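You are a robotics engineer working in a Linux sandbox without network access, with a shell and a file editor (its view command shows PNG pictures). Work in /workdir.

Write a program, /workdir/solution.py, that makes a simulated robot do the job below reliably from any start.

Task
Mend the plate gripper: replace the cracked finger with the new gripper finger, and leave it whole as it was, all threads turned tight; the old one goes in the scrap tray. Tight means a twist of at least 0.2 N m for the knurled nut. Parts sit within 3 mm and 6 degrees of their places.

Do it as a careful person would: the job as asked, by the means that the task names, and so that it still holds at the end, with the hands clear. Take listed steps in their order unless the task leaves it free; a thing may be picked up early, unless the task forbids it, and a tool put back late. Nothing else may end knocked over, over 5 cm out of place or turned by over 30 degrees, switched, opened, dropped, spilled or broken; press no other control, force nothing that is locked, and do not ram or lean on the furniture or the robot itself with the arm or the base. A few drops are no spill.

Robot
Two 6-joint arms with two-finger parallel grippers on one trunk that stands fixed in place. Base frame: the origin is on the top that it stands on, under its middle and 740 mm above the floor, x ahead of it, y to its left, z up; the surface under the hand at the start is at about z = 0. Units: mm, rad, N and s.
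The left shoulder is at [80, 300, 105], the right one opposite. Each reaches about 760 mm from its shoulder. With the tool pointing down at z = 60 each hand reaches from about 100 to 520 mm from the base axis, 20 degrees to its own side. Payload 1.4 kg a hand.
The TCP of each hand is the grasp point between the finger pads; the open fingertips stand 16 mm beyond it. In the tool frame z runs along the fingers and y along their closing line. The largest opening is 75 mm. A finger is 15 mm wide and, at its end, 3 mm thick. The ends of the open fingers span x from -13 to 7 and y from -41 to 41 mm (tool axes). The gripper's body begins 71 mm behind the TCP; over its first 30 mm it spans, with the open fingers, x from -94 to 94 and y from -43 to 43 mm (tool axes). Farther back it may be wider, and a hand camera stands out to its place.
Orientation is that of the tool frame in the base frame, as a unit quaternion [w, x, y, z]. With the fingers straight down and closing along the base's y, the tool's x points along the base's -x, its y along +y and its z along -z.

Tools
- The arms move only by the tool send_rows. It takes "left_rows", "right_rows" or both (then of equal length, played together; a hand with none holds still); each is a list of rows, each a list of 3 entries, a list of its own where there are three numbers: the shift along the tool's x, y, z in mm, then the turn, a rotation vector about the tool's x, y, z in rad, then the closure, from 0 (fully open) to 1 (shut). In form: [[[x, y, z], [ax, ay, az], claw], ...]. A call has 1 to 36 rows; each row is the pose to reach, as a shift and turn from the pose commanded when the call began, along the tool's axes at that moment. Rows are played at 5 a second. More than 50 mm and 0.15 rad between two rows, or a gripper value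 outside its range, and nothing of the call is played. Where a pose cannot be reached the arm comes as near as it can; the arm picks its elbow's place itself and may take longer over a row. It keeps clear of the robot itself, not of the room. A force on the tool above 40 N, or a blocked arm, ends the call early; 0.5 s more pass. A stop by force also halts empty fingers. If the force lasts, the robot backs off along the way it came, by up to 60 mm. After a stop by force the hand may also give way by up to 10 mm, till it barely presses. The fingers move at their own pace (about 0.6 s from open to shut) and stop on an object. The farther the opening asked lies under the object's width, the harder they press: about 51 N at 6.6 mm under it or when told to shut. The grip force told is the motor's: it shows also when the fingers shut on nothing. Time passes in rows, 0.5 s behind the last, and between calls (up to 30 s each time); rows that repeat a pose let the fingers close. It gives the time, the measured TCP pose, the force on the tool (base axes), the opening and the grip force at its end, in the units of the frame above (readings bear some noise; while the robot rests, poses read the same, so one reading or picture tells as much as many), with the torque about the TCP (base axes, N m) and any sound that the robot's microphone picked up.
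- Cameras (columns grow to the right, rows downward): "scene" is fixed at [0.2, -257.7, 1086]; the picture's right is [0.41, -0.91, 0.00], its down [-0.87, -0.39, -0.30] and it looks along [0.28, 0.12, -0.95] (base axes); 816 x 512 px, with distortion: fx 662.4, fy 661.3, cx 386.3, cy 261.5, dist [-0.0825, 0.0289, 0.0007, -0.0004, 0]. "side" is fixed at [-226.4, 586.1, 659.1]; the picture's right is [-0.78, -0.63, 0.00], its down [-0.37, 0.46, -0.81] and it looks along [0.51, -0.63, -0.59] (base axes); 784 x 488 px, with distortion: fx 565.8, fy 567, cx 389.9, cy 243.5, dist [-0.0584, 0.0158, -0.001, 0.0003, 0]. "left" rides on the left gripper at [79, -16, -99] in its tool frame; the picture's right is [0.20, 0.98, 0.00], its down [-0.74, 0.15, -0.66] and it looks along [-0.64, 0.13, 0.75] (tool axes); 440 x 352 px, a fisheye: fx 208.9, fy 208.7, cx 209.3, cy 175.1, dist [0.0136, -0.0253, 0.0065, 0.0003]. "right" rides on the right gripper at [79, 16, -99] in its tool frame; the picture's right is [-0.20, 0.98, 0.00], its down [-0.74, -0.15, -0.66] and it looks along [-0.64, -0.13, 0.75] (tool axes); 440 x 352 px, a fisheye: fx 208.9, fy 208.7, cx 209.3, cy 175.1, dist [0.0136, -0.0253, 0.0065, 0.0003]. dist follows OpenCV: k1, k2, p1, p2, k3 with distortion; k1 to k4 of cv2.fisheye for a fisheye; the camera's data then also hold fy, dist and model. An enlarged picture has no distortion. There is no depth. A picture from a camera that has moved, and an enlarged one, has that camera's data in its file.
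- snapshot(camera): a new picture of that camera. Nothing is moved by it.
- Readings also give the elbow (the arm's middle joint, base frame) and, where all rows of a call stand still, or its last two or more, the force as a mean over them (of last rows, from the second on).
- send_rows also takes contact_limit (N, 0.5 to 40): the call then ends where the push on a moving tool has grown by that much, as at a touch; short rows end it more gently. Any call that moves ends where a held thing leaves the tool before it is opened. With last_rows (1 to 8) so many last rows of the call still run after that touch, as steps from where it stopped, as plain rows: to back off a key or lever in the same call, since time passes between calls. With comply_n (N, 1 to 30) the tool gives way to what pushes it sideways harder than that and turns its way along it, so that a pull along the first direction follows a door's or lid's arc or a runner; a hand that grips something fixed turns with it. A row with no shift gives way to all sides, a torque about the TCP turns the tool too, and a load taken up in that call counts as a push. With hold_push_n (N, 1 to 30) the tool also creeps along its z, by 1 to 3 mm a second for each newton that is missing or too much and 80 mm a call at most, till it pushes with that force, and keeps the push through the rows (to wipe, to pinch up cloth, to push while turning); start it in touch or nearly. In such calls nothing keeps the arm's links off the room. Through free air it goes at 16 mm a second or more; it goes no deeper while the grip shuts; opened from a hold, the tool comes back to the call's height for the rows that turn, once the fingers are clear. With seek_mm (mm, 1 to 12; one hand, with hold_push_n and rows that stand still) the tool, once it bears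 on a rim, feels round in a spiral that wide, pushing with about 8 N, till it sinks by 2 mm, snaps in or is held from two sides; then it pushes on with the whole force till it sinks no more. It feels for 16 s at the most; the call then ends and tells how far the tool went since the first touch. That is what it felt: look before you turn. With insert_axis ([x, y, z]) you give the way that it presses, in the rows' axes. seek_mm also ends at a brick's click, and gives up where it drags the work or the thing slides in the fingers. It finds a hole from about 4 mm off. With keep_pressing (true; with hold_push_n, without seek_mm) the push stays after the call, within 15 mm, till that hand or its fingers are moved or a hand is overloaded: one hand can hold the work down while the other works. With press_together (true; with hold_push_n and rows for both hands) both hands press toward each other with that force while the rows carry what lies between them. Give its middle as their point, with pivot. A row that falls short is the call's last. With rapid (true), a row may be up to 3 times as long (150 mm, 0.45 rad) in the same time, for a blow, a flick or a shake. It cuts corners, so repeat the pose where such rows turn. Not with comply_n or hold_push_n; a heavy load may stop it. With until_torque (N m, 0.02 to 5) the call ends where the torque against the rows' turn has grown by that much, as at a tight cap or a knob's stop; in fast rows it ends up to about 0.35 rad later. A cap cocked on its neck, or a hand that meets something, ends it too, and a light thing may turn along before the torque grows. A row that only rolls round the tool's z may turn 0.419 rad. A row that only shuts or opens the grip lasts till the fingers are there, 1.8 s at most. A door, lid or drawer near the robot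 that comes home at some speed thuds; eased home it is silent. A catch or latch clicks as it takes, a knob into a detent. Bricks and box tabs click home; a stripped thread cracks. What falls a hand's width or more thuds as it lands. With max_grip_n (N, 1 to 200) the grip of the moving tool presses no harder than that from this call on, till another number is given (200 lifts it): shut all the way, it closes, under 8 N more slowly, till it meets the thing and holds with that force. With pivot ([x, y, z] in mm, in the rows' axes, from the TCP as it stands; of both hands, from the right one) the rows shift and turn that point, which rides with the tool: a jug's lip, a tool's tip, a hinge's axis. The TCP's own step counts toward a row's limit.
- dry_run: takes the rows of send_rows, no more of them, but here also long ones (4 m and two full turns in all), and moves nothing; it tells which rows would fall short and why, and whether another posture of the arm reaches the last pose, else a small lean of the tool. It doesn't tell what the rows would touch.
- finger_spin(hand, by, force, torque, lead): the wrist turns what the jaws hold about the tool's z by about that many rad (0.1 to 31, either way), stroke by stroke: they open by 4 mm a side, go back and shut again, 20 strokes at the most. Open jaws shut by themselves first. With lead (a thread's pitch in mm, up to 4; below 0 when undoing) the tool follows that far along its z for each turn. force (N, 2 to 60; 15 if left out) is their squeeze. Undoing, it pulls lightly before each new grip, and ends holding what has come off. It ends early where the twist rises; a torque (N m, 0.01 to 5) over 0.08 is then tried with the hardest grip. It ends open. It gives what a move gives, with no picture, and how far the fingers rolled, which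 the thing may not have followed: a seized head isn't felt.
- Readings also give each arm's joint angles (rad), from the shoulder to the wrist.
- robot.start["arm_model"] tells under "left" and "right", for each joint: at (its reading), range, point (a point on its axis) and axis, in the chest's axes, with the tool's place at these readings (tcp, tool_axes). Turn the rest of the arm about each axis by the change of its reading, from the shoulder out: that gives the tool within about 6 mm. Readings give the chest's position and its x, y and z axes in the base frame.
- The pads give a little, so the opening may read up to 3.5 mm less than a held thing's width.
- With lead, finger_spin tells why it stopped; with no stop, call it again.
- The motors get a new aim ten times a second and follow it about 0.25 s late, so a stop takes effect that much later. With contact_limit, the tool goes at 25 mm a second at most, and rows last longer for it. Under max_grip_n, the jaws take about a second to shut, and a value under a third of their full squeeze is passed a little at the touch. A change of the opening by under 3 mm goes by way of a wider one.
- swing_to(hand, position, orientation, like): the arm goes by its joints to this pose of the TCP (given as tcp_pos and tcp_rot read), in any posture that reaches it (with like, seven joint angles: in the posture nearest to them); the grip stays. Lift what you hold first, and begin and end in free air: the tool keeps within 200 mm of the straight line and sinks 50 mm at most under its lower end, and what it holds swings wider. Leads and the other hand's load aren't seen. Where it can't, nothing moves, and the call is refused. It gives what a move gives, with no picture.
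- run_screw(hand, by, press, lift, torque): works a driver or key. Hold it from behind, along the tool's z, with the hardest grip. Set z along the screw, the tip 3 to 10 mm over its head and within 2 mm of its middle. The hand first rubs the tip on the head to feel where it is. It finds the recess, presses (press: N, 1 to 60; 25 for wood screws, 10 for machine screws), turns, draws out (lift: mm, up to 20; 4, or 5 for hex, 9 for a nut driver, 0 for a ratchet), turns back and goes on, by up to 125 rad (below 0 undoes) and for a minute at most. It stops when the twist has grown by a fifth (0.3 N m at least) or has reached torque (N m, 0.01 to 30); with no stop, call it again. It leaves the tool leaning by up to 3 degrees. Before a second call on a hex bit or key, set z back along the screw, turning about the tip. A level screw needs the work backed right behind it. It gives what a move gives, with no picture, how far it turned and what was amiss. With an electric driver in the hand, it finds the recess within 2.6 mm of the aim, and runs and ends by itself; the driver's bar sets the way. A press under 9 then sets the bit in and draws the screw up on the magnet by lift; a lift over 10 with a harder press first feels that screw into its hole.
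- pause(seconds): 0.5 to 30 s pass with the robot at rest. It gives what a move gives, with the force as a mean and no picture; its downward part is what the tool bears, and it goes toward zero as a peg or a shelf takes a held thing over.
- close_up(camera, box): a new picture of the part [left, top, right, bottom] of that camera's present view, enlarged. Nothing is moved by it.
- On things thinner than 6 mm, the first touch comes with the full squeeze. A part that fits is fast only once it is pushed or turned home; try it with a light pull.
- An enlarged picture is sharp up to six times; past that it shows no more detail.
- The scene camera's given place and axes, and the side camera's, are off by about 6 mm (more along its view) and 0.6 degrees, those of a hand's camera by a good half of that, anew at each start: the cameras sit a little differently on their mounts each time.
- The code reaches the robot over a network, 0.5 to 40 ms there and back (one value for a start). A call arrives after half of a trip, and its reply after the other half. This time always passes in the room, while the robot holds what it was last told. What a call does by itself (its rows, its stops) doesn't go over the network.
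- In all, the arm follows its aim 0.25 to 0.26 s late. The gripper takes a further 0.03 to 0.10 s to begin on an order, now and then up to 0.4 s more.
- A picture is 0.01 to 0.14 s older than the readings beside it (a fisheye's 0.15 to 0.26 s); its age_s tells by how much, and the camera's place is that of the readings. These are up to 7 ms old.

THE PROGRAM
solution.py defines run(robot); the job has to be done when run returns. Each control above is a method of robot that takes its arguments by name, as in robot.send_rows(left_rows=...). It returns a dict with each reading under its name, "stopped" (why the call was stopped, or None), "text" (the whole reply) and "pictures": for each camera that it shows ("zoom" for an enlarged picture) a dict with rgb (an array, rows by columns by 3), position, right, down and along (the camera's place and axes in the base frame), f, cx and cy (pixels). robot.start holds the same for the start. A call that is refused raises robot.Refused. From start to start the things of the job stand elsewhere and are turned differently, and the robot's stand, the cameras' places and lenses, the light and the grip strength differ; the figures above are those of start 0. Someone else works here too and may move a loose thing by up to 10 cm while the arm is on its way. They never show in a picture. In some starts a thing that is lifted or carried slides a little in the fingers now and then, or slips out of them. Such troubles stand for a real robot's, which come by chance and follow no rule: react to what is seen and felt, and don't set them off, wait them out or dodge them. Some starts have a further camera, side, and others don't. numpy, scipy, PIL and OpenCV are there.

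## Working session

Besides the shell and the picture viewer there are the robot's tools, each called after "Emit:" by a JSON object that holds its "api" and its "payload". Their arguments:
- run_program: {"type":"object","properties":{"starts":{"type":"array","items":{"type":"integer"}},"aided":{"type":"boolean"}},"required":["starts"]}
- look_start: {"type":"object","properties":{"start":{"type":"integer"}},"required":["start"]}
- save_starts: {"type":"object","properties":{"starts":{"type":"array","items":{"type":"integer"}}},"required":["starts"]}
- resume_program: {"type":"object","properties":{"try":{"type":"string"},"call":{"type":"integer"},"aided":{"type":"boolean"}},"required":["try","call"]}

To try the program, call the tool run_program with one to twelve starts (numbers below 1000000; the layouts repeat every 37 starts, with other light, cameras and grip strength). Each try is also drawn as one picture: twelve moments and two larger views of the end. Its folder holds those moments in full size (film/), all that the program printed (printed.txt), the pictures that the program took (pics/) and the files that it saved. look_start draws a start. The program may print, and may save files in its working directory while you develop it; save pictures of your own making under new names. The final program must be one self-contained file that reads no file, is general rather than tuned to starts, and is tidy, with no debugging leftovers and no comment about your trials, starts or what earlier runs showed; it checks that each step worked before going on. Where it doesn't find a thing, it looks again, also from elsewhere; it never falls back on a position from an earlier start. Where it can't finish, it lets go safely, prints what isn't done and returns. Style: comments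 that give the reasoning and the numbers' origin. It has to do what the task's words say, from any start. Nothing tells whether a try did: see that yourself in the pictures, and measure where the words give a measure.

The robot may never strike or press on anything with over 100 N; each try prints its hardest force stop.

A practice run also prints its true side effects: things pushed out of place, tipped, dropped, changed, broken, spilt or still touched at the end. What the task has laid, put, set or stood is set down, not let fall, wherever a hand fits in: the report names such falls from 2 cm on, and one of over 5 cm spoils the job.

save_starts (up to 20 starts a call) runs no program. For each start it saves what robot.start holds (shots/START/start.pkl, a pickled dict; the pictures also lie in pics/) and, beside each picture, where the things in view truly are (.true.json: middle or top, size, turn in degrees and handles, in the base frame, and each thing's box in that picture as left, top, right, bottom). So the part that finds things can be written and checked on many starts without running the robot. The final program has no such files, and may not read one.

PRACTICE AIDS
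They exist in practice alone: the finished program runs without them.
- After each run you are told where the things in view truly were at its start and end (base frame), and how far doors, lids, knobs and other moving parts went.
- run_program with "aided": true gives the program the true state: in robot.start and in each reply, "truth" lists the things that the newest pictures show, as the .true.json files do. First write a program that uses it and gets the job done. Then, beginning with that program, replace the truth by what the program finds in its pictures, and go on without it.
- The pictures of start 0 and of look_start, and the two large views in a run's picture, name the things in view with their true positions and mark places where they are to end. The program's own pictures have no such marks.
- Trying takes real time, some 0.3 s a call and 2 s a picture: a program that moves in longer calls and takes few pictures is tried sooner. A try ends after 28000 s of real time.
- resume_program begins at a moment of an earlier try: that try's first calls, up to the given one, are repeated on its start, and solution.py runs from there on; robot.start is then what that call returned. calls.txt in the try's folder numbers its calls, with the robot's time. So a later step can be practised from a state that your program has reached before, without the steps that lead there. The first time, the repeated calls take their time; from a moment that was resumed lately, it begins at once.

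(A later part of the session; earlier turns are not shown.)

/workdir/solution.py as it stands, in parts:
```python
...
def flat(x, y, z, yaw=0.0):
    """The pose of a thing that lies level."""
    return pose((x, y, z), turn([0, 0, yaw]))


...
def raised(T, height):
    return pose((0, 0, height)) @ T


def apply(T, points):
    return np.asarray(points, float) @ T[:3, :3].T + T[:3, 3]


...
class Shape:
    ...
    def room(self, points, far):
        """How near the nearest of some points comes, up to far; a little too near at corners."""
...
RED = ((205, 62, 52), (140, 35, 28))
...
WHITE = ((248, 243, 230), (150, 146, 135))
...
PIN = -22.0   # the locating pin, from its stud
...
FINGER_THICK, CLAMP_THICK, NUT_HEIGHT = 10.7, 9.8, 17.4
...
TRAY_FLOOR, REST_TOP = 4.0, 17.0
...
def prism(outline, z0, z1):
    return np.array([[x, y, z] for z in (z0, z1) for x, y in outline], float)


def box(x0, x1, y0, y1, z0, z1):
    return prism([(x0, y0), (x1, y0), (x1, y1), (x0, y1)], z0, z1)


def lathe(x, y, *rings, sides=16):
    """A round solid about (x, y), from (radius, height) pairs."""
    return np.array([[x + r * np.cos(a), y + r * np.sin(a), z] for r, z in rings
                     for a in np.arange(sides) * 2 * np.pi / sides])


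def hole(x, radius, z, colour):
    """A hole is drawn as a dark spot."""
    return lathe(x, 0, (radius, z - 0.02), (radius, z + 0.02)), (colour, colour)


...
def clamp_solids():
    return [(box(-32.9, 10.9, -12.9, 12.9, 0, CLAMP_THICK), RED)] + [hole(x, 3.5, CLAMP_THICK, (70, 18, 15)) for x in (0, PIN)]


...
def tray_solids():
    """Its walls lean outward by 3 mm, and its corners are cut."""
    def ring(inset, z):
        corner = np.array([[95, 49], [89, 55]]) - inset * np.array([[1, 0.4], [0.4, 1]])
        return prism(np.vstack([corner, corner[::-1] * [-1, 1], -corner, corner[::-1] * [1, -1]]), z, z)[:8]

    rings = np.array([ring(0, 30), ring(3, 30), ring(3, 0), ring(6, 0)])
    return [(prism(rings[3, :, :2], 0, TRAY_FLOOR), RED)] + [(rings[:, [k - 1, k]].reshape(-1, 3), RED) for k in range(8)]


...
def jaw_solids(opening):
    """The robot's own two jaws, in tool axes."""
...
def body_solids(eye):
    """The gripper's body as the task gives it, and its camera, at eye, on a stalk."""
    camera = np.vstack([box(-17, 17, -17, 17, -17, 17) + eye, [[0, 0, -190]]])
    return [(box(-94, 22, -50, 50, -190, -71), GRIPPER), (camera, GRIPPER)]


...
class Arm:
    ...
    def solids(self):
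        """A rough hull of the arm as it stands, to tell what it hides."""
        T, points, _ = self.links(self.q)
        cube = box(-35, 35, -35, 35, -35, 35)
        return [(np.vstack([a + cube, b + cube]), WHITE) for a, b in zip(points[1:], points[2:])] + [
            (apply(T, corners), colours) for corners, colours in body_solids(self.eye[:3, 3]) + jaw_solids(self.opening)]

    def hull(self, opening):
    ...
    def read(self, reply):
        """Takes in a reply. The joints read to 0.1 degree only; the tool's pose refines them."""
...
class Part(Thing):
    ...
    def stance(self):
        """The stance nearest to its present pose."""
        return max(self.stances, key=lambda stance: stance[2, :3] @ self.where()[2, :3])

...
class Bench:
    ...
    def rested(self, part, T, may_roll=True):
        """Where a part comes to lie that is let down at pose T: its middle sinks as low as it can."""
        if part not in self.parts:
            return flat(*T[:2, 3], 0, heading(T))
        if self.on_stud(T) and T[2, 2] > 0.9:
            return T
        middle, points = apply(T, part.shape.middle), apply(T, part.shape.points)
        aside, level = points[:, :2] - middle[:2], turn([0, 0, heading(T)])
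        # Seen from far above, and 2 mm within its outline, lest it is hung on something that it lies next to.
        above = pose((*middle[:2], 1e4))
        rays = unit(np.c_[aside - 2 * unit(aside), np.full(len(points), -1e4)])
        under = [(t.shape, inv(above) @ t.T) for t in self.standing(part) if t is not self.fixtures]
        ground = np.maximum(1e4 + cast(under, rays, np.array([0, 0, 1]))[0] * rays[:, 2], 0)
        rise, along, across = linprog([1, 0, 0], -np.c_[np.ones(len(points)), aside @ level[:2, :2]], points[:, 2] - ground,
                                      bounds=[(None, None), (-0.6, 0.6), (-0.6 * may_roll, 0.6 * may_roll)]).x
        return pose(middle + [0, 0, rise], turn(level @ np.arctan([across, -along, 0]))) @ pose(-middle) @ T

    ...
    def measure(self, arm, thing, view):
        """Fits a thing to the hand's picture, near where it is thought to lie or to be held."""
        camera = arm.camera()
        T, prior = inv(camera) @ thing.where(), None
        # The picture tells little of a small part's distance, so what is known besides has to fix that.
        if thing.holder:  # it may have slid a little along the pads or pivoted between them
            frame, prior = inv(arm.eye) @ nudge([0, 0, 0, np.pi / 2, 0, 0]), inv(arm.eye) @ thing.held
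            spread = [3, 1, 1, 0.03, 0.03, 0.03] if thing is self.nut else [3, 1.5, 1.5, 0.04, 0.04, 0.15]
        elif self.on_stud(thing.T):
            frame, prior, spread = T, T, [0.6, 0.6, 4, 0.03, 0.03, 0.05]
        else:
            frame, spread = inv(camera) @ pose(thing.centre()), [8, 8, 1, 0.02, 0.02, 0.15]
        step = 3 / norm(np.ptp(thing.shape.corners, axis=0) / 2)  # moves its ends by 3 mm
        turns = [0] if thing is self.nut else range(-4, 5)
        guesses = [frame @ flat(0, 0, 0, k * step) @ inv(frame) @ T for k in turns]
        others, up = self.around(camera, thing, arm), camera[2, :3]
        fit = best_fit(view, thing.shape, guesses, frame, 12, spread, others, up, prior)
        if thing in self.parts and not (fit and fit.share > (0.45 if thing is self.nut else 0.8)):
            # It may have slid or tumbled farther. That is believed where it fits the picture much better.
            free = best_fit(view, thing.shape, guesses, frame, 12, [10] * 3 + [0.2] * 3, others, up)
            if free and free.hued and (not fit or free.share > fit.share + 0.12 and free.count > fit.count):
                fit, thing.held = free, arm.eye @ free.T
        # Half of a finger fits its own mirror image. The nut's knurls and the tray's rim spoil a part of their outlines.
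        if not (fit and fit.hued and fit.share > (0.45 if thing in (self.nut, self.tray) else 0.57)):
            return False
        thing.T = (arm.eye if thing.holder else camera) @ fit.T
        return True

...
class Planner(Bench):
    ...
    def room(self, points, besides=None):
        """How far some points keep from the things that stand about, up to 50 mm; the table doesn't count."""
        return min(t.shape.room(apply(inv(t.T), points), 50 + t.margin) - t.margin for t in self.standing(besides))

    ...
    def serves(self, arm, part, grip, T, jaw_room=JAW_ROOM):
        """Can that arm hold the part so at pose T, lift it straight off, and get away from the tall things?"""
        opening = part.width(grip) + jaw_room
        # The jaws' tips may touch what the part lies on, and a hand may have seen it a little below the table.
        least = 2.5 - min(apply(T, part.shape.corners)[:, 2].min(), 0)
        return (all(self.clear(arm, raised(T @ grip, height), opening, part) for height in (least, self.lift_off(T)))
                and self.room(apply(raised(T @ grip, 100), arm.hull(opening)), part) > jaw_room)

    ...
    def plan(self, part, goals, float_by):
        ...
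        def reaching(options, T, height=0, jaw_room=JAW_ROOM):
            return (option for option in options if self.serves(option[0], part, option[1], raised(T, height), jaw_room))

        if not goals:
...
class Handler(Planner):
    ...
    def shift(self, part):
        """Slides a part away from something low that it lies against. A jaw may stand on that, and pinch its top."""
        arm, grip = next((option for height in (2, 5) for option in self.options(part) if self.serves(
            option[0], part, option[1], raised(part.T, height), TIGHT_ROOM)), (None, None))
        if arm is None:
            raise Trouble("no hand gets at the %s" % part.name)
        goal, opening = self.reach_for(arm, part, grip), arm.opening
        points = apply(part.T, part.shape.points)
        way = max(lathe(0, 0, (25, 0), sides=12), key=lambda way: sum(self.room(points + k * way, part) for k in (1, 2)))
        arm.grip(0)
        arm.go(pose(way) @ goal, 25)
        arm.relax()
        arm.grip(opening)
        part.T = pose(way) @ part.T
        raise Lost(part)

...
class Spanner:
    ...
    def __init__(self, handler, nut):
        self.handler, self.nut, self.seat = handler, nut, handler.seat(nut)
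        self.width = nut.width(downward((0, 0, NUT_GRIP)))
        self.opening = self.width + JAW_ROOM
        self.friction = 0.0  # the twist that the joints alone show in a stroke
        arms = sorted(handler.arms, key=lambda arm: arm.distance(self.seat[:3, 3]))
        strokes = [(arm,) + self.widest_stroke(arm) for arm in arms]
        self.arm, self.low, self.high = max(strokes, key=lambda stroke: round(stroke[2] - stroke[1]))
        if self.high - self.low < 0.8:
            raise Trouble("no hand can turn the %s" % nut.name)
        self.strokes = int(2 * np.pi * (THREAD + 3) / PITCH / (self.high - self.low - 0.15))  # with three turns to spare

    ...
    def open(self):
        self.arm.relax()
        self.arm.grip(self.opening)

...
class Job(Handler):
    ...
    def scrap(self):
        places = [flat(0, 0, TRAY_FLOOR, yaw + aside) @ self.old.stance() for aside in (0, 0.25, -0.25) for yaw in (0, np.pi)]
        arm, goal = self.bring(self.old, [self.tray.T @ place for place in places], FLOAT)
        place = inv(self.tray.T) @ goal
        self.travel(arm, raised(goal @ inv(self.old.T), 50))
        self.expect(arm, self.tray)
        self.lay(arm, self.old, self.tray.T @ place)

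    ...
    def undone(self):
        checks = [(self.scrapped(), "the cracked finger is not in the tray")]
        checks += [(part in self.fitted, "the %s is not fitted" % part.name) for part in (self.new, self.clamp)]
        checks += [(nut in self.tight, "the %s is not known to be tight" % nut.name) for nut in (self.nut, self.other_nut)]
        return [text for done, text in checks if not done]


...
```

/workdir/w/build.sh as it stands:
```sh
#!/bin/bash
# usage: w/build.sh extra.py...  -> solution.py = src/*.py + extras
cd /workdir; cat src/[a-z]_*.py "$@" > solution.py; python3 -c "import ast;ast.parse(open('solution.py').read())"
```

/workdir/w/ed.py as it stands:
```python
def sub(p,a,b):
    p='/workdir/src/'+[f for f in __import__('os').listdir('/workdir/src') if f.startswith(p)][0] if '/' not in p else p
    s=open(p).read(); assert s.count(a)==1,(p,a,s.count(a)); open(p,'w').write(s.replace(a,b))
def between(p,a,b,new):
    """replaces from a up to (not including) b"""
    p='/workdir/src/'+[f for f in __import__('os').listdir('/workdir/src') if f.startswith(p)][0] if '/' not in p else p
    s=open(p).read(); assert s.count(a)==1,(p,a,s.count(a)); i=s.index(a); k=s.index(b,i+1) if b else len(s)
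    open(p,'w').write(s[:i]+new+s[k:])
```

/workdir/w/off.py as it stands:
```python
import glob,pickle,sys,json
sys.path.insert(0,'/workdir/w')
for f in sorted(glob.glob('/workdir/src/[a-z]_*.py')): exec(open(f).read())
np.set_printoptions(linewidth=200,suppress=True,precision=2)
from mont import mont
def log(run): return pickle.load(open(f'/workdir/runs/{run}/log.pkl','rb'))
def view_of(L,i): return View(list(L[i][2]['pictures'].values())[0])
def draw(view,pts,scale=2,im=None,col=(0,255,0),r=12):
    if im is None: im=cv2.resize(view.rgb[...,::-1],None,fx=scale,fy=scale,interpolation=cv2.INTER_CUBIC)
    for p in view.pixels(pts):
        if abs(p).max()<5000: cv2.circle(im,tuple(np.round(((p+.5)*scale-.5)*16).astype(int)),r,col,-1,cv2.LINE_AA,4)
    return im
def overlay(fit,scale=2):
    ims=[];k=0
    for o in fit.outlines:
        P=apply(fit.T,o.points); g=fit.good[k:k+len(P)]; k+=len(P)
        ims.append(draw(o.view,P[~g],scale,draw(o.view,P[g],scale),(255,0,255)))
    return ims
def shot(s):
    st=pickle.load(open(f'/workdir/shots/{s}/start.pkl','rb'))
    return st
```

```bash
cd /workdir; python3 - <<'E'
exec(open('/workdir/w/ed.py').read())
sub('c_','''    return [(box(-32.9, 10.9, -12.9, 12.9, 0, CLAMP_THICK), RED)] + [hole(x, 3.5, CLAMP_THICK, (70, 18, 15)) for x in (0, PIN)]
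''','''    holes = [hole(x, 3.5, CLAMP_THICK, (70, 18, 15)) for x in (0, PIN)]
    return [(box(-32.9, 10.9, -12.9, 12.9, 0, CLAMP_THICK), RED)] + holes
''')
sub('c_','''    return [(prism(rings[3, :, :2], 0, TRAY_FLOOR), RED)] + [(rings[:, [k - 1, k]].reshape(-1, 3), RED) for k in range(8)]
''','''    walls = [(rings[:, [k - 1, k]].reshape(-1, 3), RED) for k in range(8)]
    return [(prism(rings[3, :, :2], 0, TRAY_FLOOR), RED)] + walls
''')
sub('d_','''        return [(np.vstack([a + cube, b + cube]), WHITE) for a, b in zip(points[1:], points[2:])] + [
            (apply(T, corners), colours) for corners, colours in body_solids(self.eye[:3, 3]) + jaw_solids(self.opening)]
''','''        hand = body_solids(self.eye[:3, 3]) + jaw_solids(self.opening)
        return [(np.vstack([a + cube, b + cube]), WHITE) for a, b in zip(points[1:], points[2:])] + [
            (apply(T, corners), colours) for corners, colours in hand]
''')
sub('e_','''        rise, along, across = linprog([1, 0, 0], -np.c_[np.ones(len(points)), aside @ level[:2, :2]], points[:, 2] - ground,
''','''        lifts = np.c_[np.ones(len(points)), aside @ level[:2, :2]]  # of each point, by a rise and by two slopes
        rise, along, across = linprog([1, 0, 0], -lifts, points[:, 2] - ground,
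''')
sub('e_',"""The nut's knurls and the tray's rim spoil a part of their outlines.""","""The nut's knurls and the tray's rim spoil some of their edges.""")
sub('f_','''            return (option for option in options if self.serves(option[0], part, option[1], raised(T, height), jaw_room))
''','''            return ((arm, grip) for arm, grip in options if self.serves(arm, part, grip, raised(T, height), jaw_room))
''')
sub('g_','''        way = max(lathe(0, 0, (25, 0), sides=12), key=lambda way: sum(self.room(points + k * way, part) for k in (1, 2)))
''','''        ways = lathe(0, 0, (25, 0), sides=12)
        way = max(ways, key=lambda way: sum(self.room(points + k * way, part) for k in (1, 2)))
''')
sub('h_','# with three turns to spare','# three turns to spare')
sub('i_','''        places = [flat(0, 0, TRAY_FLOOR, yaw + aside) @ self.old.stance() for aside in (0, 0.25, -0.25) for yaw in (0, np.pi)]
''','''        places = [flat(0, 0, TRAY_FLOOR, yaw + aside) @ self.old.stance()
                  for aside in (0, 0.25, -0.25) for yaw in (0, np.pi)]
''')
sub('i_','''        checks += [(nut in self.tight, "the %s is not known to be tight" % nut.name) for nut in (self.nut, self.other_nut)]
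''','''        checks += [(nut in self.tight, "the %s is not known to be tight" % nut.name)
                   for nut in (self.nut, self.other_nut)]
''')
E
w/build.sh; awk 'length>120{print FILENAME":"FNR": "length}' src/*.py; time (seq 0 36 | grep -vx 7 | xargs -P 2 -n 3 python3 w/mock.py 2>&1 | cut -c1-110 | sort -n | awk '{print}' | tail -40); cp -r src w/src_bak7; md5sum solution.py; grep -c "dev " solution.py
```

```text
0 ok 12s [-1.4, 1.4] knu:r3.8 knu>r cla>r cra>l new>r cla>r knu>r knu:r3.8 oth:l2.7 
1 ok 10s [-1.4, 1.4] knu:r3.9 knu>r cla>r cra>rp0.3 new>r cla>r knu>r knu:r3.9 oth:r3.8 
2 ok 14s [-1.4, 1.4] knu:r3.8 knu>r cla>r cra>l new>r cla>r knu>r knu:r3.8 oth:l2.8 
3 ok 18s [-1.4, -0.0] knu:l3.0 knu>l cla>lp0.3 cra>lp0.3 new>lp0.5 cla>lp0.3 knu>l knu:l3.0 oth:l2.7 
4 ok 12s [-1.4, 1.4] knu:r3.9 knu>r cla>r cra>r new>r cla>r knu>r knu:r3.9 oth:r3.8 
5 ok 15s [-1.4, 1.4] knu:r3.8 knu>r cla>r cra>l new>r cla>r knu>r knu:r3.8 oth:l2.7 
6 ok 13s [-1.4, 1.4] knu:r3.9 knu>r cla>r cra>lp0.3 new>r cla>r knu>r knu:r3.9 oth:r3.8 
8 ok 13s [-1.4, 1.4] knu:r3.9 knu>r cla>r cra>rp0.3 new>r cla>r knu>r knu:r3.9 oth:r3.8 
9 ok 10s [-1.4, 1.4] knu:r3.9 knu>r cla>r cra>rp0.3 new>r cla>r knu>r knu:r3.9 oth:r3.8 
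10 ok 13s [-1.4, 1.4] knu:r3.9 knu>r cla>r cra>lp0.3 new>rp0.2 cla>r knu>r knu:r3.9 oth:r3.8 
11 ok 14s [-1.4, 1.4] knu:r3.8 knu>r cla>r cra>l new>r cla>r knu>r knu:r3.8 oth:l2.7 
12 ok 8s [-1.4, 1.4] knu:r3.9 knu>r cla>r cra>r new>r cla>r knu>r knu:r3.9 oth:r3.8 
13 ok 10s [-1.4, 1.4] knu:r3.8 knu>r cla>r cra>l new>r cla>r knu>r knu:r3.8 oth:l2.8 
14 ok 13s [-1.4, 1.4] knu:r3.9 knu>r cla>r cra>rp0.3 new>r cla>r knu>r knu:r3.9 oth:r3.8 
15 ok 18s [-1.4, 1.4] knu:r3.8 knu>r cla>r cra>l new>r cla>r knu>r knu:r3.8 oth:l2.8 
16 ok 17s [-1.4, 1.4] knu:r3.9 knu>r cla>r cra>l new>r cla>r knu>r knu:r3.9 oth:r3.8 
17 ok 18s [-1.4, 1.4] knu:r3.9 knu>r cla>r cra>lp0.3 new>r cla>r knu>r knu:r3.9 oth:r3.8 
18 ok 15s [-1.4, 1.4] knu:r3.9 knu>r cla>r cra>rp0.3 new>r cla>r knu>r knu:r3.9 oth:r3.8 
19 ok 19s [-1.4, 1.4] knu:r3.8 knu>r cla>r cra>l new>r cla>r knu>r knu:r3.8 oth:l2.7 
20 ok 17s [-1.4, 1.4] knu:r3.9 knu>r cla>r cra>lp0.3 new>r cla>r knu>r knu:r3.9 oth:r3.8 
21 ok 18s [-1.4, 1.4] knu:r3.9 knu>r cla>r cra>rp0.3 new>r cla>r knu>r knu:r3.9 oth:r3.9 
22 ok 20s [-1.4, 1.4] knu:r3.9 knu>r cla>r cra>l new>r cla>r knu>r knu:r3.9 oth:r3.8 
23 ok 20s [-1.4, 1.4] knu:r3.9 knu>r cla>r cra>l new>r cla>r knu>r knu:r3.9 oth:r3.8 
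24 ok 21s [-1.4, 1.4] knu:r3.9 knu>r cla>l cra>l new>r cla>l knu>r knu:r3.9 oth:r3.8 
25 ok 14s [-1.4, 1.4] knu:r3.9 knu>r cla>r cra>r new>r cla>r knu>r knu:r3.9 oth:r3.8 
26 ok 12s [-1.4, 1.4] knu:r3.9 knu>r cla>r cra>lp0.3 new>r cla>r knu>r knu:r3.9 oth:r3.8 
27 ok 15s [-1.4, 1.4] knu:r3.8 knu>r cla>r cra>l new>r cla>r knu>r knu:r3.8 oth:l2.8 
28 ok 19s [-1.4, 1.4] knu:r3.8 knu>r cla>l cra>l new>l cla>l knu>l knu:r3.8 oth:l2.7 
29 ok 14s [-1.4, 1.4] knu:r3.9 knu>r cla>r cra>lp0.3 new>r cla>r knu>r knu:r3.9 oth:r3.8 
30 ok 11s [-1.4, 1.4] knu:r3.8 knu>r cla>r cra>l new>r cla>r knu>r knu:r3.8 oth:l2.7 
31 ok 14s [-1.4, 1.4] knu:r3.8 knu>r cla>r cra>l new>r cla>r knu>r knu:r3.8 oth:l2.8 
32 ok 12s [-1.4, 1.4] knu:r3.8 knu>r cla>r cra>l new>r cla>r knu>r knu:r3.8 oth:l2.7 
33 ok 11s [-1.4, 1.4] knu:r3.8 knu>r cla>r cra>l new>r cla>r knu>r knu:r3.8 oth:l2.7 
34 ok 12s [-1.4, 1.4] knu:r3.9 knu>r cla>r cra>l new>rp0.2 cla>r knu>r knu:r3.9 oth:r3.8 
35 ok 12s [-1.4, 1.4] knu:r3.8 knu>r cla>r cra>l new>r cla>r knu>r knu:r3.8 oth:l2.7 
36 ok 8s [-1.4, 1.4] knu:r3.9 knu>r cla>r cra>l new>r cla>r knu>r knu:r3.9 oth:r3.8 
066b74eb35385c2258a99e5f7892f27d  solution.py
0
real	4m35.287s
user	8m22.311s
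sys	0m1.262s
```

Emit:
{"api": "run_program", "payload": {"starts": [1000,1001,1002,1003,1004,1005,1006,1007,1008,1009,1010,1011]}}

```text
start 1000: the program ran to its end; ended at 691 s after 419 calls; force stops 0; side effects: none; picture: runs/048_start1000/film.png
truly, at the start (base frame, mm): gripper finger middle [257.0, 8.0, 42.0], turned 90.0 degrees; finger clamp middle [307.0, 8.0, 52.0], turned -90.0 degrees; gripper finger middle [302.0, -218.0, 23.0], turned -97.0 degrees; finger clamp middle [307.0, -108.0, 52.0], turned -90.0 degrees; knurled nut middle [318.0, 8.0, 65.0], turned -90.0 degrees; knurled nut middle [318.0, -108.0, 65.0], turned -90.0 degrees; cracked finger middle [257.0, -108.0, 42.0], turned -90.0 degrees; scrap top [211.0, 155.0, 4.0], turned -112.0 degrees; spares rest middle [304.0, -219.0, 9.0], turned -97.0 degrees; leaflet middle [600.0, -306.0, 133.0], turned -93.0 degrees; scrap tray middle [211.0, 155.0, 15.0], turned -112.0 degrees
truly, at the end (base frame, mm): gripper finger middle [257.0, 8.0, 42.0], turned 90.0 degrees; finger clamp middle [307.0, 8.0, 52.0], turned -90.0 degrees; gripper finger middle [256.0, -108.0, 42.0], turned -90.0 degrees; finger clamp middle [307.0, -108.0, 52.0], turned -91.0 degrees; knurled nut middle [318.0, 8.0, 65.0], turned -111.0 degrees; knurled nut middle [318.0, -108.0, 65.0], turned 68.0 degrees; cracked finger middle [211.0, 150.0, 10.0], turned -98.0 degrees; scrap top [211.0, 154.0, 4.0], turned -112.0 degrees; spares rest middle [304.0, -219.0, 9.0], turned -97.0 degrees; scrap tray middle [211.0, 154.0, 15.0], turned -112.0 degrees
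The plate gripper is mended.

start 1001: the program ran to its end; ended at 725 s after 450 calls; force stops 0; side effects: none; picture: runs/048_start1001/film.png
truly, at the start (base frame, mm): gripper finger middle [257.0, 108.0, 42.0], turned 90.0 degrees; finger clamp middle [307.0, 108.0, 52.0], turned -90.0 degrees; gripper finger middle [241.0, -104.0, 23.0], turned -102.0 degrees; finger clamp middle [307.0, -8.0, 52.0], turned -90.0 degrees; knurled nut middle [318.0, 108.0, 65.0], turned -90.0 degrees; knurled nut middle [318.0, -8.0, 65.0], turned -90.0 degrees; cracked finger middle [257.0, -8.0, 42.0], turned -90.0 degrees; scrap top [298.0, 275.0, 4.0], turned -107.0 degrees; scrap tray middle [298.0, 275.0, 15.0], turned -107.0 degrees; leaflet middle [595.0, -216.0, 133.0], turned -96.0 degrees; spares rest middle [242.0, -104.0, 9.0], turned -102.0 degrees
truly, at the end (base frame, mm): gripper finger middle [257.0, 108.0, 42.0], turned 90.0 degrees; finger clamp middle [307.0, 108.0, 52.0], turned -90.0 degrees; gripper finger middle [256.0, -8.0, 42.0], turned -90.0 degrees; finger clamp middle [307.0, -8.0, 52.0], turned -90.0 degrees; knurled nut middle [318.0, 108.0, 65.0], turned -111.0 degrees; knurled nut middle [318.0, -8.0, 65.0], turned 86.0 degrees; cracked finger middle [295.0, 273.0, 10.0], turned -107.0 degrees; scrap top [295.0, 268.0, 4.0], turned -107.0 degrees; scrap tray middle [295.0, 268.0, 15.0], turned -107.0 degrees; spares rest middle [242.0, -104.0, 9.0], turned -102.0 degrees
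The plate gripper is mended.

start 1002: the program ran to its end; ended at 738 s after 475 calls; force stops 0; side effects: none; picture: runs/048_start1002/film.png
truly, at the start (base frame, mm): gripper finger middle [379.0, 34.0, 42.0], turned -135.0 degrees; finger clamp middle [343.0, 70.0, 52.0], turned 45.0 degrees; gripper finger middle [576.0, 91.0, 23.0], turned 43.0 degrees; finger clamp middle [425.0, 152.0, 52.0], turned 45.0 degrees; knurled nut middle [335.0, 78.0, 65.0], turned 45.0 degrees; knurled nut middle [417.0, 160.0, 65.0], turned 45.0 degrees; cracked finger middle [461.0, 116.0, 42.0], turned 45.0 degrees; scrap top [218.0, 27.0, 4.0], turned 62.0 degrees; leaflet middle [453.0, 511.0, 133.0], turned 32.0 degrees; spares rest middle [575.0, 92.0, 9.0], turned 43.0 degrees; scrap tray middle [218.0, 27.0, 15.0], turned 62.0 degrees
truly, at the end (base frame, mm): gripper finger middle [379.0, 34.0, 42.0], turned -135.0 degrees; finger clamp middle [343.0, 70.0, 52.0], turned 45.0 degrees; gripper finger middle [461.0, 116.0, 42.0], turned 45.0 degrees; finger clamp middle [425.0, 152.0, 52.0], turned 44.0 degrees; knurled nut middle [335.0, 78.0, 65.0], turned 24.0 degrees; knurled nut middle [417.0, 160.0, 65.0], turned 46.0 degrees; cracked finger middle [213.0, 25.0, 10.0], turned 62.0 degrees; scrap top [214.0, 20.0, 4.0], turned 62.0 degrees; leaflet middle [453.0, 511.0, 133.0], turned 32.0 degrees; scrap tray middle [214.0, 20.0, 15.0], turned 62.0 degrees; spares rest middle [575.0, 92.0, 9.0], turned 43.0 degrees
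The plate gripper is mended.

start 1003: the program ran to its end; ended at 793 s after 472 calls; force stops 0; side effects: none; picture: runs/048_start1003/film.png
truly, at the start (base frame, mm): gripper finger middle [257.0, 8.0, 42.0], turned 90.0 degrees; finger clamp middle [307.0, 8.0, 52.0], turned -90.0 degrees; gripper finger middle [196.0, -202.0, 23.0], turned -117.0 degrees; finger clamp middle [307.0, -108.0, 52.0], turned -90.0 degrees; knurled nut middle [318.0, 8.0, 65.0], turned -90.0 degrees; knurled nut middle [318.0, -108.0, 65.0], turned -90.0 degrees; cracked finger middle [257.0, -108.0, 42.0], turned -90.0 degrees; scrap top [217.0, 131.0, 4.0], turned -81.0 degrees; leaflet middle [555.0, -344.0, 133.0], turned -78.0 degrees; spares rest middle [197.0, -203.0, 9.0], turned -117.0 degrees; scrap tray middle [217.0, 131.0, 15.0], turned -81.0 degrees
truly, at the end (base frame, mm): gripper finger middle [257.0, 8.0, 42.0], turned 90.0 degrees; finger clamp middle [307.0, 8.0, 52.0], turned -90.0 degrees; gripper finger middle [256.0, -108.0, 42.0], turned -90.0 degrees; finger clamp middle [307.0, -108.0, 52.0], turned -88.0 degrees; knurled nut middle [318.0, 8.0, 65.0], turned -111.0 degrees; knurled nut middle [318.0, -108.0, 65.0], turned 69.0 degrees; cracked finger middle [213.0, 130.0, 10.0], turned -81.0 degrees; scrap top [217.0, 130.0, 4.0], turned -81.0 degrees; spares rest middle [197.0, -203.0, 9.0], turned -117.0 degrees; scrap tray middle [217.0, 130.0, 15.0], turned -81.0 degrees
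The plate gripper is mended.

start 1004: the program ran to its end; ended at 965 s after 585 calls; force stops 0; side effects: none; picture: runs/048_start1004/film.png
truly, at the start (base frame, mm): gripper finger middle [257.0, 58.0, 42.0], turned 90.0 degrees; finger clamp middle [307.0, 58.0, 52.0], turned -90.0 degrees; gripper finger middle [299.0, -172.0, 23.0], turned -117.0 degrees; finger clamp middle [307.0, -58.0, 52.0], turned -90.0 degrees; knurled nut middle [318.0, 58.0, 65.0], turned -90.0 degrees; knurled nut middle [318.0, -58.0, 65.0], turned -90.0 degrees; cracked finger middle [257.0, -58.0, 42.0], turned -90.0 degrees; scrap top [395.0, 192.0, 4.0], turned -81.0 degrees; scrap tray middle [395.0, 192.0, 15.0], turned -81.0 degrees; spares rest middle [301.0, -173.0, 9.0], turned -117.0 degrees; leaflet middle [610.0, -230.0, 133.0], turned -84.0 degrees
truly, at the end (base frame, mm): gripper finger middle [257.0, 58.0, 42.0], turned 90.0 degrees; finger clamp middle [307.0, 58.0, 52.0], turned -90.0 degrees; gripper finger middle [257.0, -58.0, 42.0], turned -90.0 degrees; finger clamp middle [307.0, -58.0, 52.0], turned -90.0 degrees; knurled nut middle [318.0, 58.0, 65.0], turned -111.0 degrees; knurled nut middle [318.0, -58.0, 65.0], turned -70.0 degrees; cracked finger middle [391.0, 192.0, 10.0], turned -80.0 degrees; scrap top [394.0, 185.0, 4.0], turned -81.0 degrees; spares rest middle [301.0, -173.0, 9.0], turned -117.0 degrees
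The plate gripper is mended.

start 1005: the program ran to its end; ended at 744 s after 445 calls; force stops 0; side effects: none; picture: runs/048_start1005/film.png
truly, at the start (base frame, mm): gripper finger middle [257.0, 8.0, 42.0], turned 90.0 degrees; finger clamp middle [307.0, 8.0, 52.0], turned -90.0 degrees; gripper finger middle [388.0, -216.0, 23.0], turned -97.0 degrees; finger clamp middle [307.0, -108.0, 52.0], turned -90.0 degrees; knurled nut middle [318.0, 8.0, 65.0], turned -90.0 degrees; knurled nut middle [318.0, -108.0, 65.0], turned -90.0 degrees; cracked finger middle [257.0, -108.0, 42.0], turned -90.0 degrees; scrap top [305.0, 167.0, 4.0], turned -107.0 degrees; spares rest middle [390.0, -216.0, 9.0], turned -97.0 degrees; scrap tray middle [305.0, 167.0, 15.0], turned -107.0 degrees; leaflet middle [600.0, -250.0, 133.0], turned -85.0 degrees
truly, at the end (base frame, mm): gripper finger middle [257.0, 8.0, 42.0], turned 90.0 degrees; finger clamp middle [307.0, 8.0, 52.0], turned -90.0 degrees; gripper finger middle [256.0, -108.0, 42.0], turned -90.0 degrees; finger clamp middle [307.0, -108.0, 52.0], turned -92.0 degrees; knurled nut middle [318.0, 8.0, 65.0], turned -111.0 degrees; knurled nut middle [318.0, -108.0, 65.0], turned 61.0 degrees; cracked finger middle [301.0, 169.0, 10.0], turned -107.0 degrees; scrap top [304.0, 163.0, 4.0], turned -107.0 degrees; scrap tray middle [304.0, 163.0, 15.0], turned -107.0 degrees; spares rest middle [390.0, -216.0, 9.0], turned -97.0 degrees
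The plate gripper is mended.

start 1006: the simulator could not run this start; take another

start 1007: the program ran to its end; ended at 757 s after 456 calls; force stops 0; side effects: none; picture: runs/048_start1007/film.png
truly, at the start (base frame, mm): gripper finger middle [257.0, 8.0, 42.0], turned 90.0 degrees; finger clamp middle [307.0, 8.0, 52.0], turned -90.0 degrees; gripper finger middle [296.0, -204.0, 23.0], turned -103.0 degrees; finger clamp middle [307.0, -108.0, 52.0], turned -90.0 degrees; knurled nut middle [318.0, 8.0, 65.0], turned -90.0 degrees; knurled nut middle [318.0, -108.0, 65.0], turned -90.0 degrees; cracked finger middle [257.0, -108.0, 42.0], turned -90.0 degrees; scrap top [282.0, 146.0, 4.0], turned -96.0 degrees; leaflet middle [562.0, -344.0, 133.0], turned -98.0 degrees; spares rest middle [297.0, -204.0, 9.0], turned -103.0 degrees; scrap tray middle [282.0, 146.0, 15.0], turned -96.0 degrees
truly, at the end (base frame, mm): gripper finger middle [257.0, 8.0, 42.0], turned 90.0 degrees; finger clamp middle [307.0, 8.0, 52.0], turned -90.0 degrees; gripper finger middle [256.0, -109.0, 42.0], turned -89.0 degrees; finger clamp middle [307.0, -108.0, 52.0], turned -90.0 degrees; knurled nut middle [318.0, 8.0, 65.0], turned -111.0 degrees; knurled nut middle [318.0, -108.0, 65.0], turned 42.0 degrees; cracked finger middle [275.0, 145.0, 10.0], turned -97.0 degrees; scrap top [281.0, 138.0, 4.0], turned -96.0 degrees; spares rest middle [297.0, -204.0, 9.0], turned -103.0 degrees; scrap tray middle [281.0, 138.0, 15.0], turned -96.0 degrees
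The plate gripper is mended.

start 1008: the program ran to its end; ended at 701 s after 428 calls; force stops 0; side effects: none; picture: runs/048_start1008/film.png
truly, at the start (base frame, mm): gripper finger middle [257.0, 8.0, 42.0], turned 90.0 degrees; finger clamp middle [307.0, 8.0, 52.0], turned -90.0 degrees; gripper finger middle [192.0, -204.0, 23.0], turned -110.0 degrees; finger clamp middle [307.0, -108.0, 52.0], turned -90.0 degrees; knurled nut middle [318.0, 8.0, 65.0], turned -90.0 degrees; knurled nut middle [318.0, -108.0, 65.0], turned -90.0 degrees; cracked finger middle [257.0, -108.0, 42.0], turned -90.0 degrees; scrap top [237.0, 150.0, 4.0], turned -83.0 degrees; leaflet middle [575.0, -224.0, 133.0], turned -95.0 degrees; scrap tray middle [237.0, 150.0, 15.0], turned -83.0 degrees; spares rest middle [194.0, -205.0, 9.0], turned -110.0 degrees
truly, at the end (base frame, mm): gripper finger middle [257.0, 8.0, 42.0], turned 90.0 degrees; finger clamp middle [307.0, 8.0, 52.0], turned -90.0 degrees; gripper finger middle [256.0, -109.0, 42.0], turned -88.0 degrees; finger clamp middle [307.0, -108.0, 52.0], turned -88.0 degrees; knurled nut middle [318.0, 8.0, 65.0], turned -111.0 degrees; knurled nut middle [318.0, -108.0, 65.0], turned 75.0 degrees; cracked finger middle [237.0, 153.0, 10.0], turned -82.0 degrees; scrap top [236.0, 157.0, 4.0], turned -83.0 degrees; spares rest middle [194.0, -205.0, 9.0], turned -110.0 degrees; scrap tray middle [236.0, 157.0, 15.0], turned -83.0 degrees
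The plate gripper is mended.

start 1009: the program ran to its end; ended at 741 s after 448 calls; force stops 0; side effects: none; picture: runs/048_start1009/film.png
truly, at the start (base frame, mm): gripper finger middle [257.0, 8.0, 42.0], turned 90.0 degrees; finger clamp middle [307.0, 8.0, 52.0], turned -90.0 degrees; gripper finger middle [221.0, -217.0, 23.0], turned -68.0 degrees; finger clamp middle [307.0, -108.0, 52.0], turned -90.0 degrees; knurled nut middle [318.0, 8.0, 65.0], turned -90.0 degrees; knurled nut middle [318.0, -108.0, 65.0], turned -90.0 degrees; cracked finger middle [257.0, -108.0, 42.0], turned -90.0 degrees; scrap top [272.0, 186.0, 4.0], turned -73.0 degrees; spares rest middle [222.0, -216.0, 9.0], turned -68.0 degrees; scrap tray middle [272.0, 186.0, 15.0], turned -73.0 degrees; leaflet middle [511.0, -404.0, 133.0], turned -79.0 degrees
truly, at the end (base frame, mm): gripper finger middle [257.0, 8.0, 42.0], turned 90.0 degrees; finger clamp middle [307.0, 8.0, 52.0], turned -90.0 degrees; gripper finger middle [256.0, -108.0, 42.0], turned -90.0 degrees; finger clamp middle [307.0, -108.0, 52.0], turned -88.0 degrees; knurled nut middle [318.0, 8.0, 65.0], turned -111.0 degrees; knurled nut middle [318.0, -108.0, 65.0], turned 73.0 degrees; cracked finger middle [270.0, 186.0, 10.0], turned -73.0 degrees; scrap top [274.0, 178.0, 4.0], turned -73.0 degrees; spares rest middle [222.0, -216.0, 9.0], turned -68.0 degrees; scrap tray middle [274.0, 178.0, 15.0], turned -73.0 degrees; leaflet middle [511.0, -404.0, 133.0], turned -79.0 degrees
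The plate gripper is mended.

start 1010: the program ran to its end; ended at 1124 s after 645 calls; force stops 0; side effects: none; picture: runs/048_start1010/film.png
truly, at the start (base frame, mm): gripper finger middle [207.0, 108.0, 42.0], turned 90.0 degrees; finger clamp middle [257.0, 108.0, 52.0], turned -90.0 degrees; gripper finger middle [114.0, -94.0, 23.0], turned -94.0 degrees; finger clamp middle [257.0, -8.0, 52.0], turned -90.0 degrees; knurled nut middle [268.0, 108.0, 65.0], turned -90.0 degrees; knurled nut middle [268.0, -8.0, 65.0], turned -90.0 degrees; cracked finger middle [207.0, -8.0, 42.0], turned -90.0 degrees; scrap top [265.0, 225.0, 4.0], turned -92.0 degrees; leaflet middle [532.0, -112.0, 133.0], turned -103.0 degrees; scrap tray middle [265.0, 225.0, 15.0], turned -92.0 degrees; spares rest middle [116.0, -95.0, 9.0], turned -94.0 degrees
truly, at the end (base frame, mm): gripper finger middle [206.0, 108.0, 42.0], turned 90.0 degrees; finger clamp middle [257.0, 108.0, 52.0], turned -90.0 degrees; gripper finger middle [206.0, -9.0, 42.0], turned -89.0 degrees; finger clamp middle [257.0, -8.0, 52.0], turned -88.0 degrees; knurled nut middle [268.0, 108.0, 65.0], turned -114.0 degrees; knurled nut middle [268.0, -8.0, 65.0], turned -68.0 degrees; cracked finger middle [262.0, 223.0, 10.0], turned -91.0 degrees; scrap top [264.0, 218.0, 4.0], turned -92.0 degrees; scrap tray middle [264.0, 218.0, 15.0], turned -92.0 degrees; spares rest middle [116.0, -94.0, 9.0], turned -94.0 degrees
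Not done: the other knurled nut is not known to be tight

start 1011: the simulator could not run this start; take another
```

```bash
cd /workdir && md5sum solution.py && wc -l solution.py && ls runs | grep '^048' && ls runs/048_start1010 && cat runs/048_start1010/printed.txt
```

```text
066b74eb35385c2258a99e5f7892f27d  solution.py
1872 solution.py
048_start1000
048_start1001
048_start1002
048_start1003
048_start1004
048_start1005
048_start1007
048_start1008
048_start1009
048_start1010
calls.txt
film
film.png
pics
printed.txt
solution.py
Not done: the other knurled nut is not known to be tight
```

```bash
cd /workdir && for d in runs/048_start*; do echo "== $d"; cat $d/printed.txt 2>/dev/null | head; grep -i -c -E "thud|left the tool|slid" $d/calls.txt; done; head -20 runs/048_start1010/calls.txt
```

```text
== runs/048_start1000
The plate gripper is mended.
0
== runs/048_start1001
The plate gripper is mended.
0
== runs/048_start1002
The plate gripper is mended.
0
== runs/048_start1003
The plate gripper is mended.
0
== runs/048_start1004
The plate gripper is mended.
0
== runs/048_start1005
The plate gripper is mended.
0
== runs/048_start1007
The plate gripper is mended.
0
== runs/048_start1008
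The plate gripper is mended.
0
== runs/048_start1009
The plate gripper is mended.
0
== runs/048_start1010
Not done: the other knurled nut is not known to be tight
0
1 1.1 s swing_to
2 2.9 s send_rows
3 3.6 s swing_to
4 5.4 s send_rows
5 5.6 s snapshot
6 5.7 s close_up
7 9.7 s snapshot
8 9.8 s close_up
9 40.0 s send_rows
10 44.6 s send_rows
11 44.6 s snapshot
12 44.8 s close_up
13 49.5 s snapshot
14 49.7 s close_up
15 53.3 s close_up
16 54.3 s snapshot
17 56.1 s close_up
18 62.5 s send_rows
19 63.5 s pause
20 63.6 s snapshot
```

View /workdir/runs/048_start1010/film.png

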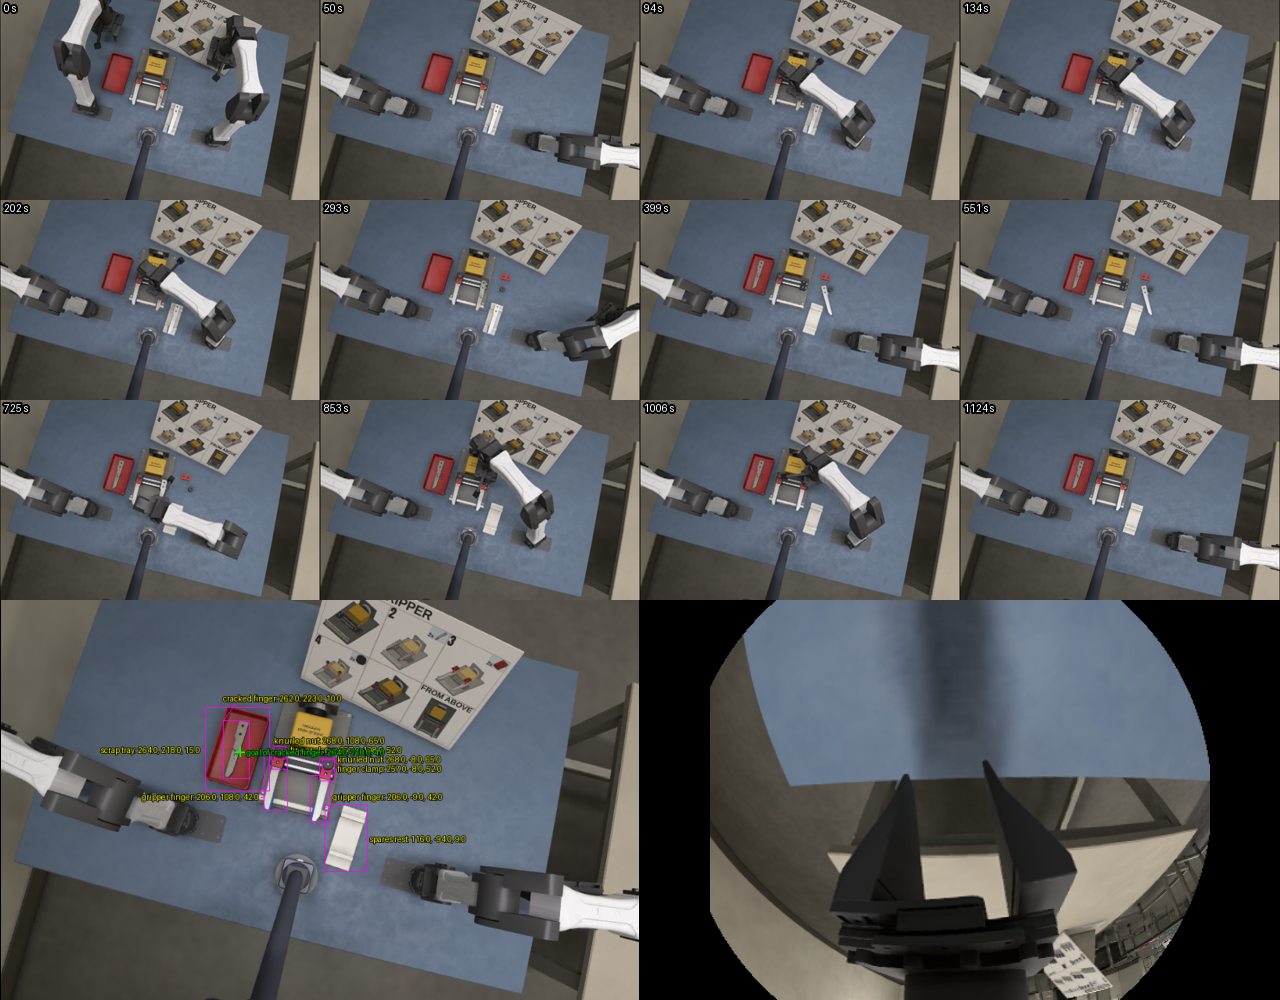

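```bash
cd /workdir && cat src/h_nut.py
```

```text
# ---------------------------------------------------------------- turning a nut

PITCH = 1.0      # of the thread
THREAD = 6.2     # how far above its seat the nut comes free
FIRMNESS = 0.65  # once it is seated, its twist grows by up to that many N m a rad


class Spanner:
    """A hand at work on a nut. It turns it in strokes about the stud, between the yaws low and high.
    The TCP lies off the wrist's axis, so all joints take part, and the camera keeps them centred."""

    def __init__(self, handler, nut):
        self.handler, self.nut, self.seat = handler, nut, handler.seat(nut)
        self.width = nut.width(downward((0, 0, NUT_GRIP)))
        self.opening = self.width + JAW_ROOM
        self.friction = 0.0  # the twist that the joints alone show in a stroke
        arms = sorted(handler.arms, key=lambda arm: arm.distance(self.seat[:3, 3]))
        strokes = [(arm,) + self.widest_stroke(arm) for arm in arms]
        self.arm, self.low, self.high = max(strokes, key=lambda stroke: round(stroke[2] - stroke[1]))
        if self.high - self.low < 0.8:
            raise Trouble("no hand can turn the %s" % nut.name)
        self.strokes = int(2 * np.pi * (THREAD + 3) / PITCH / (self.high - self.low - 0.15))  # three turns to spare

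    def at(self, yaw, above=0.0):
        """The tool's pose on the nut, or so far above that."""
        return self.seat @ downward((0, 0, NUT_GRIP + self.nut.unscrewed + above), yaw)

    def widest_stroke(self, arm):
        runs, bearing = [[]], arm.bearing(self.seat[:3, 3])
        lean = 0.035 * np.r_[0, 0, 0, np.sin(bearing), -np.cos(bearing), 0]  # so much does no harm, and adds reach
        for yaw in bearing - heading(self.seat) + np.arange(-2, 2, 0.1):
            tools = [moved(self.seat @ downward((0, 0, NUT_GRIP + height), yaw), lean) for height in (0, 12)]
            if all(self.handler.clear(arm, tool, self.opening, self.nut) for tool in tools):
                runs[-1].append(yaw)
            else:
                runs.append([])
        run = max(runs, key=len) or [0]
        return run[0], run[-1]

    def yaw(self):
        middle = (self.low + self.high) / 2
        return middle + wrapped(heading(inv(self.seat) @ self.arm.tool()) - np.pi - middle)

    def approach(self, *yaws):
        """Looks from above at each of the yaws, as the arm's errors differ there, and goes down at the last."""
        self.handler.use(self.arm)
        self.arm.grip(self.opening)
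        for yaw in yaws:
            self.handler.travel(self.arm, self.at(yaw, HOVER - 5))
            if not (self.handler.look(self.arm) or self.handler.look(self.arm)):
                raise Trouble("the %s hand's camera has lost the plate gripper" % self.arm.side)
        self.handler.expect(self.arm, self.nut)
        self.arm.go(self.at(yaws[-1]), 40)
        self.handler.look(self.arm)

    def swing(self, end, above=0.0, pace=0.125):
        """Turns the hand to a yaw, by pace a row; gives how far it came."""
        start = self.yaw()
        yaws = np.linspace(start, end, int(abs(end - start) / pace) + 2)[1:]
        self.arm.follow(self.arm.through([self.at(yaw, above) for yaw in yaws]), rapid=pace > ROW[1])
        return self.yaw() - start

    def check_grip(self):
        if abs(self.arm.opening - self.width) > PAD_GIVE:  # the jaws have missed the nut or slipped off it
            self.leave()
            raise Lost()

    def close(self):
        self.arm.grip(0)
        self.check_grip()

    def turn_nut(self, end, above, pace=0.125):
        turned = self.swing(end, above, pace)
        self.nut.unscrewed = np.clip(self.nut.unscrewed + PITCH * turned / (2 * np.pi), 0, THREAD)
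        self.nut.T = raised(self.seat, self.nut.unscrewed)
        self.check_grip()

    def open(self):
        self.arm.relax()
        self.arm.grip(self.opening)

    def return_to(self, yaw, count):
        """Lets go and swings back for the next stroke, higher, since a fast hand strays and the clamp
        is close below. Every fourth time the camera checks the centring."""
        self.open()
        self.swing(yaw, 6, pace=0.3)
        if count % 4 == 3:
            self.handler.look(self.arm)
        self.arm.go(self.at(yaw), 40)

    def leave(self):
        self.open()
        self.arm.go(self.at(self.yaw(), HOVER))

    def undo(self):
        """Turns the nut off its thread, and ends holding it above the stud."""
        arm, nut = self.arm, self.nut
        self.approach(self.high, self.low)
        for count in range(self.strokes):
            self.close()
            before = arm.height()
            grip = downward((0, 0, before - NUT_SEAT - nut.unscrewed), self.low)

            def rises(yaw, pull):
                """Aimed that much too high, the hand pulls lightly. On its thread the nut gives by under 1.5 mm."""
                self.turn_nut(yaw, pull, pace=0.2)
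                return arm.height() - before > 0.7 * pull

            # Once it is free it may jam if it is turned on, so near the thread's end it is tried first.
            if nut.unscrewed > THREAD - 0.6 and rises(self.low, 9) or rises(self.high, 4) and rises(self.high, 9):
                nut.T, nut.unscrewed = arm.tool() @ inv(grip), THREAD
                return self.handler.take(arm, nut, grip)
            self.return_to(self.low, count)
        raise Trouble("the nut doesn't come off")

    def feel(self, yaw, above=0.0):
        """Turns the nut on to a yaw; gives the twist with which it then resists."""
        self.turn_nut(yaw, above)
        return self.friction - self.arm.torque

    def tighten(self, twist, most):
        """One stroke of at most so many rad, till the nut resists with that twist; gives the twist that it came to.
        The twist is read at rest, between steps too short to pass 0.6 N m, where the jaws slip off."""
        # The open hand turns a little first, so that the joints' friction shows as it will in the stroke.
        self.swing(self.high - 0.15)
        self.friction, end = self.arm.torque, max(self.yaw() - most, self.low)
        self.close()
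        felt = twist
        for _ in range(15):
            slack = 2 * np.pi * max(self.nut.unscrewed / PITCH - 1, 0)  # it can't seat before the last turn
            give = 0.1 * max(felt, 0)  # of the wrist
            goal = self.yaw() - slack - 0.06 - (twist - felt) / FIRMNESS
            felt = self.feel(max(goal, end) - give, -4 if slack else 0)  # pressing lightly, so that the thread takes
            if felt >= twist or goal <= end:
                break
        return felt

    def do_up(self, twist):
        """Turns the nut on till it resists with that twist, and does so again at a new grip."""
        self.approach(self.low, self.high)
        felt = 0.0
        for count in range(self.strokes + 2):
            before, felt = felt, self.tighten(twist, np.inf)
            if min(before, felt) >= twist:
                return True
            self.return_to(self.high, count)
        return False
```

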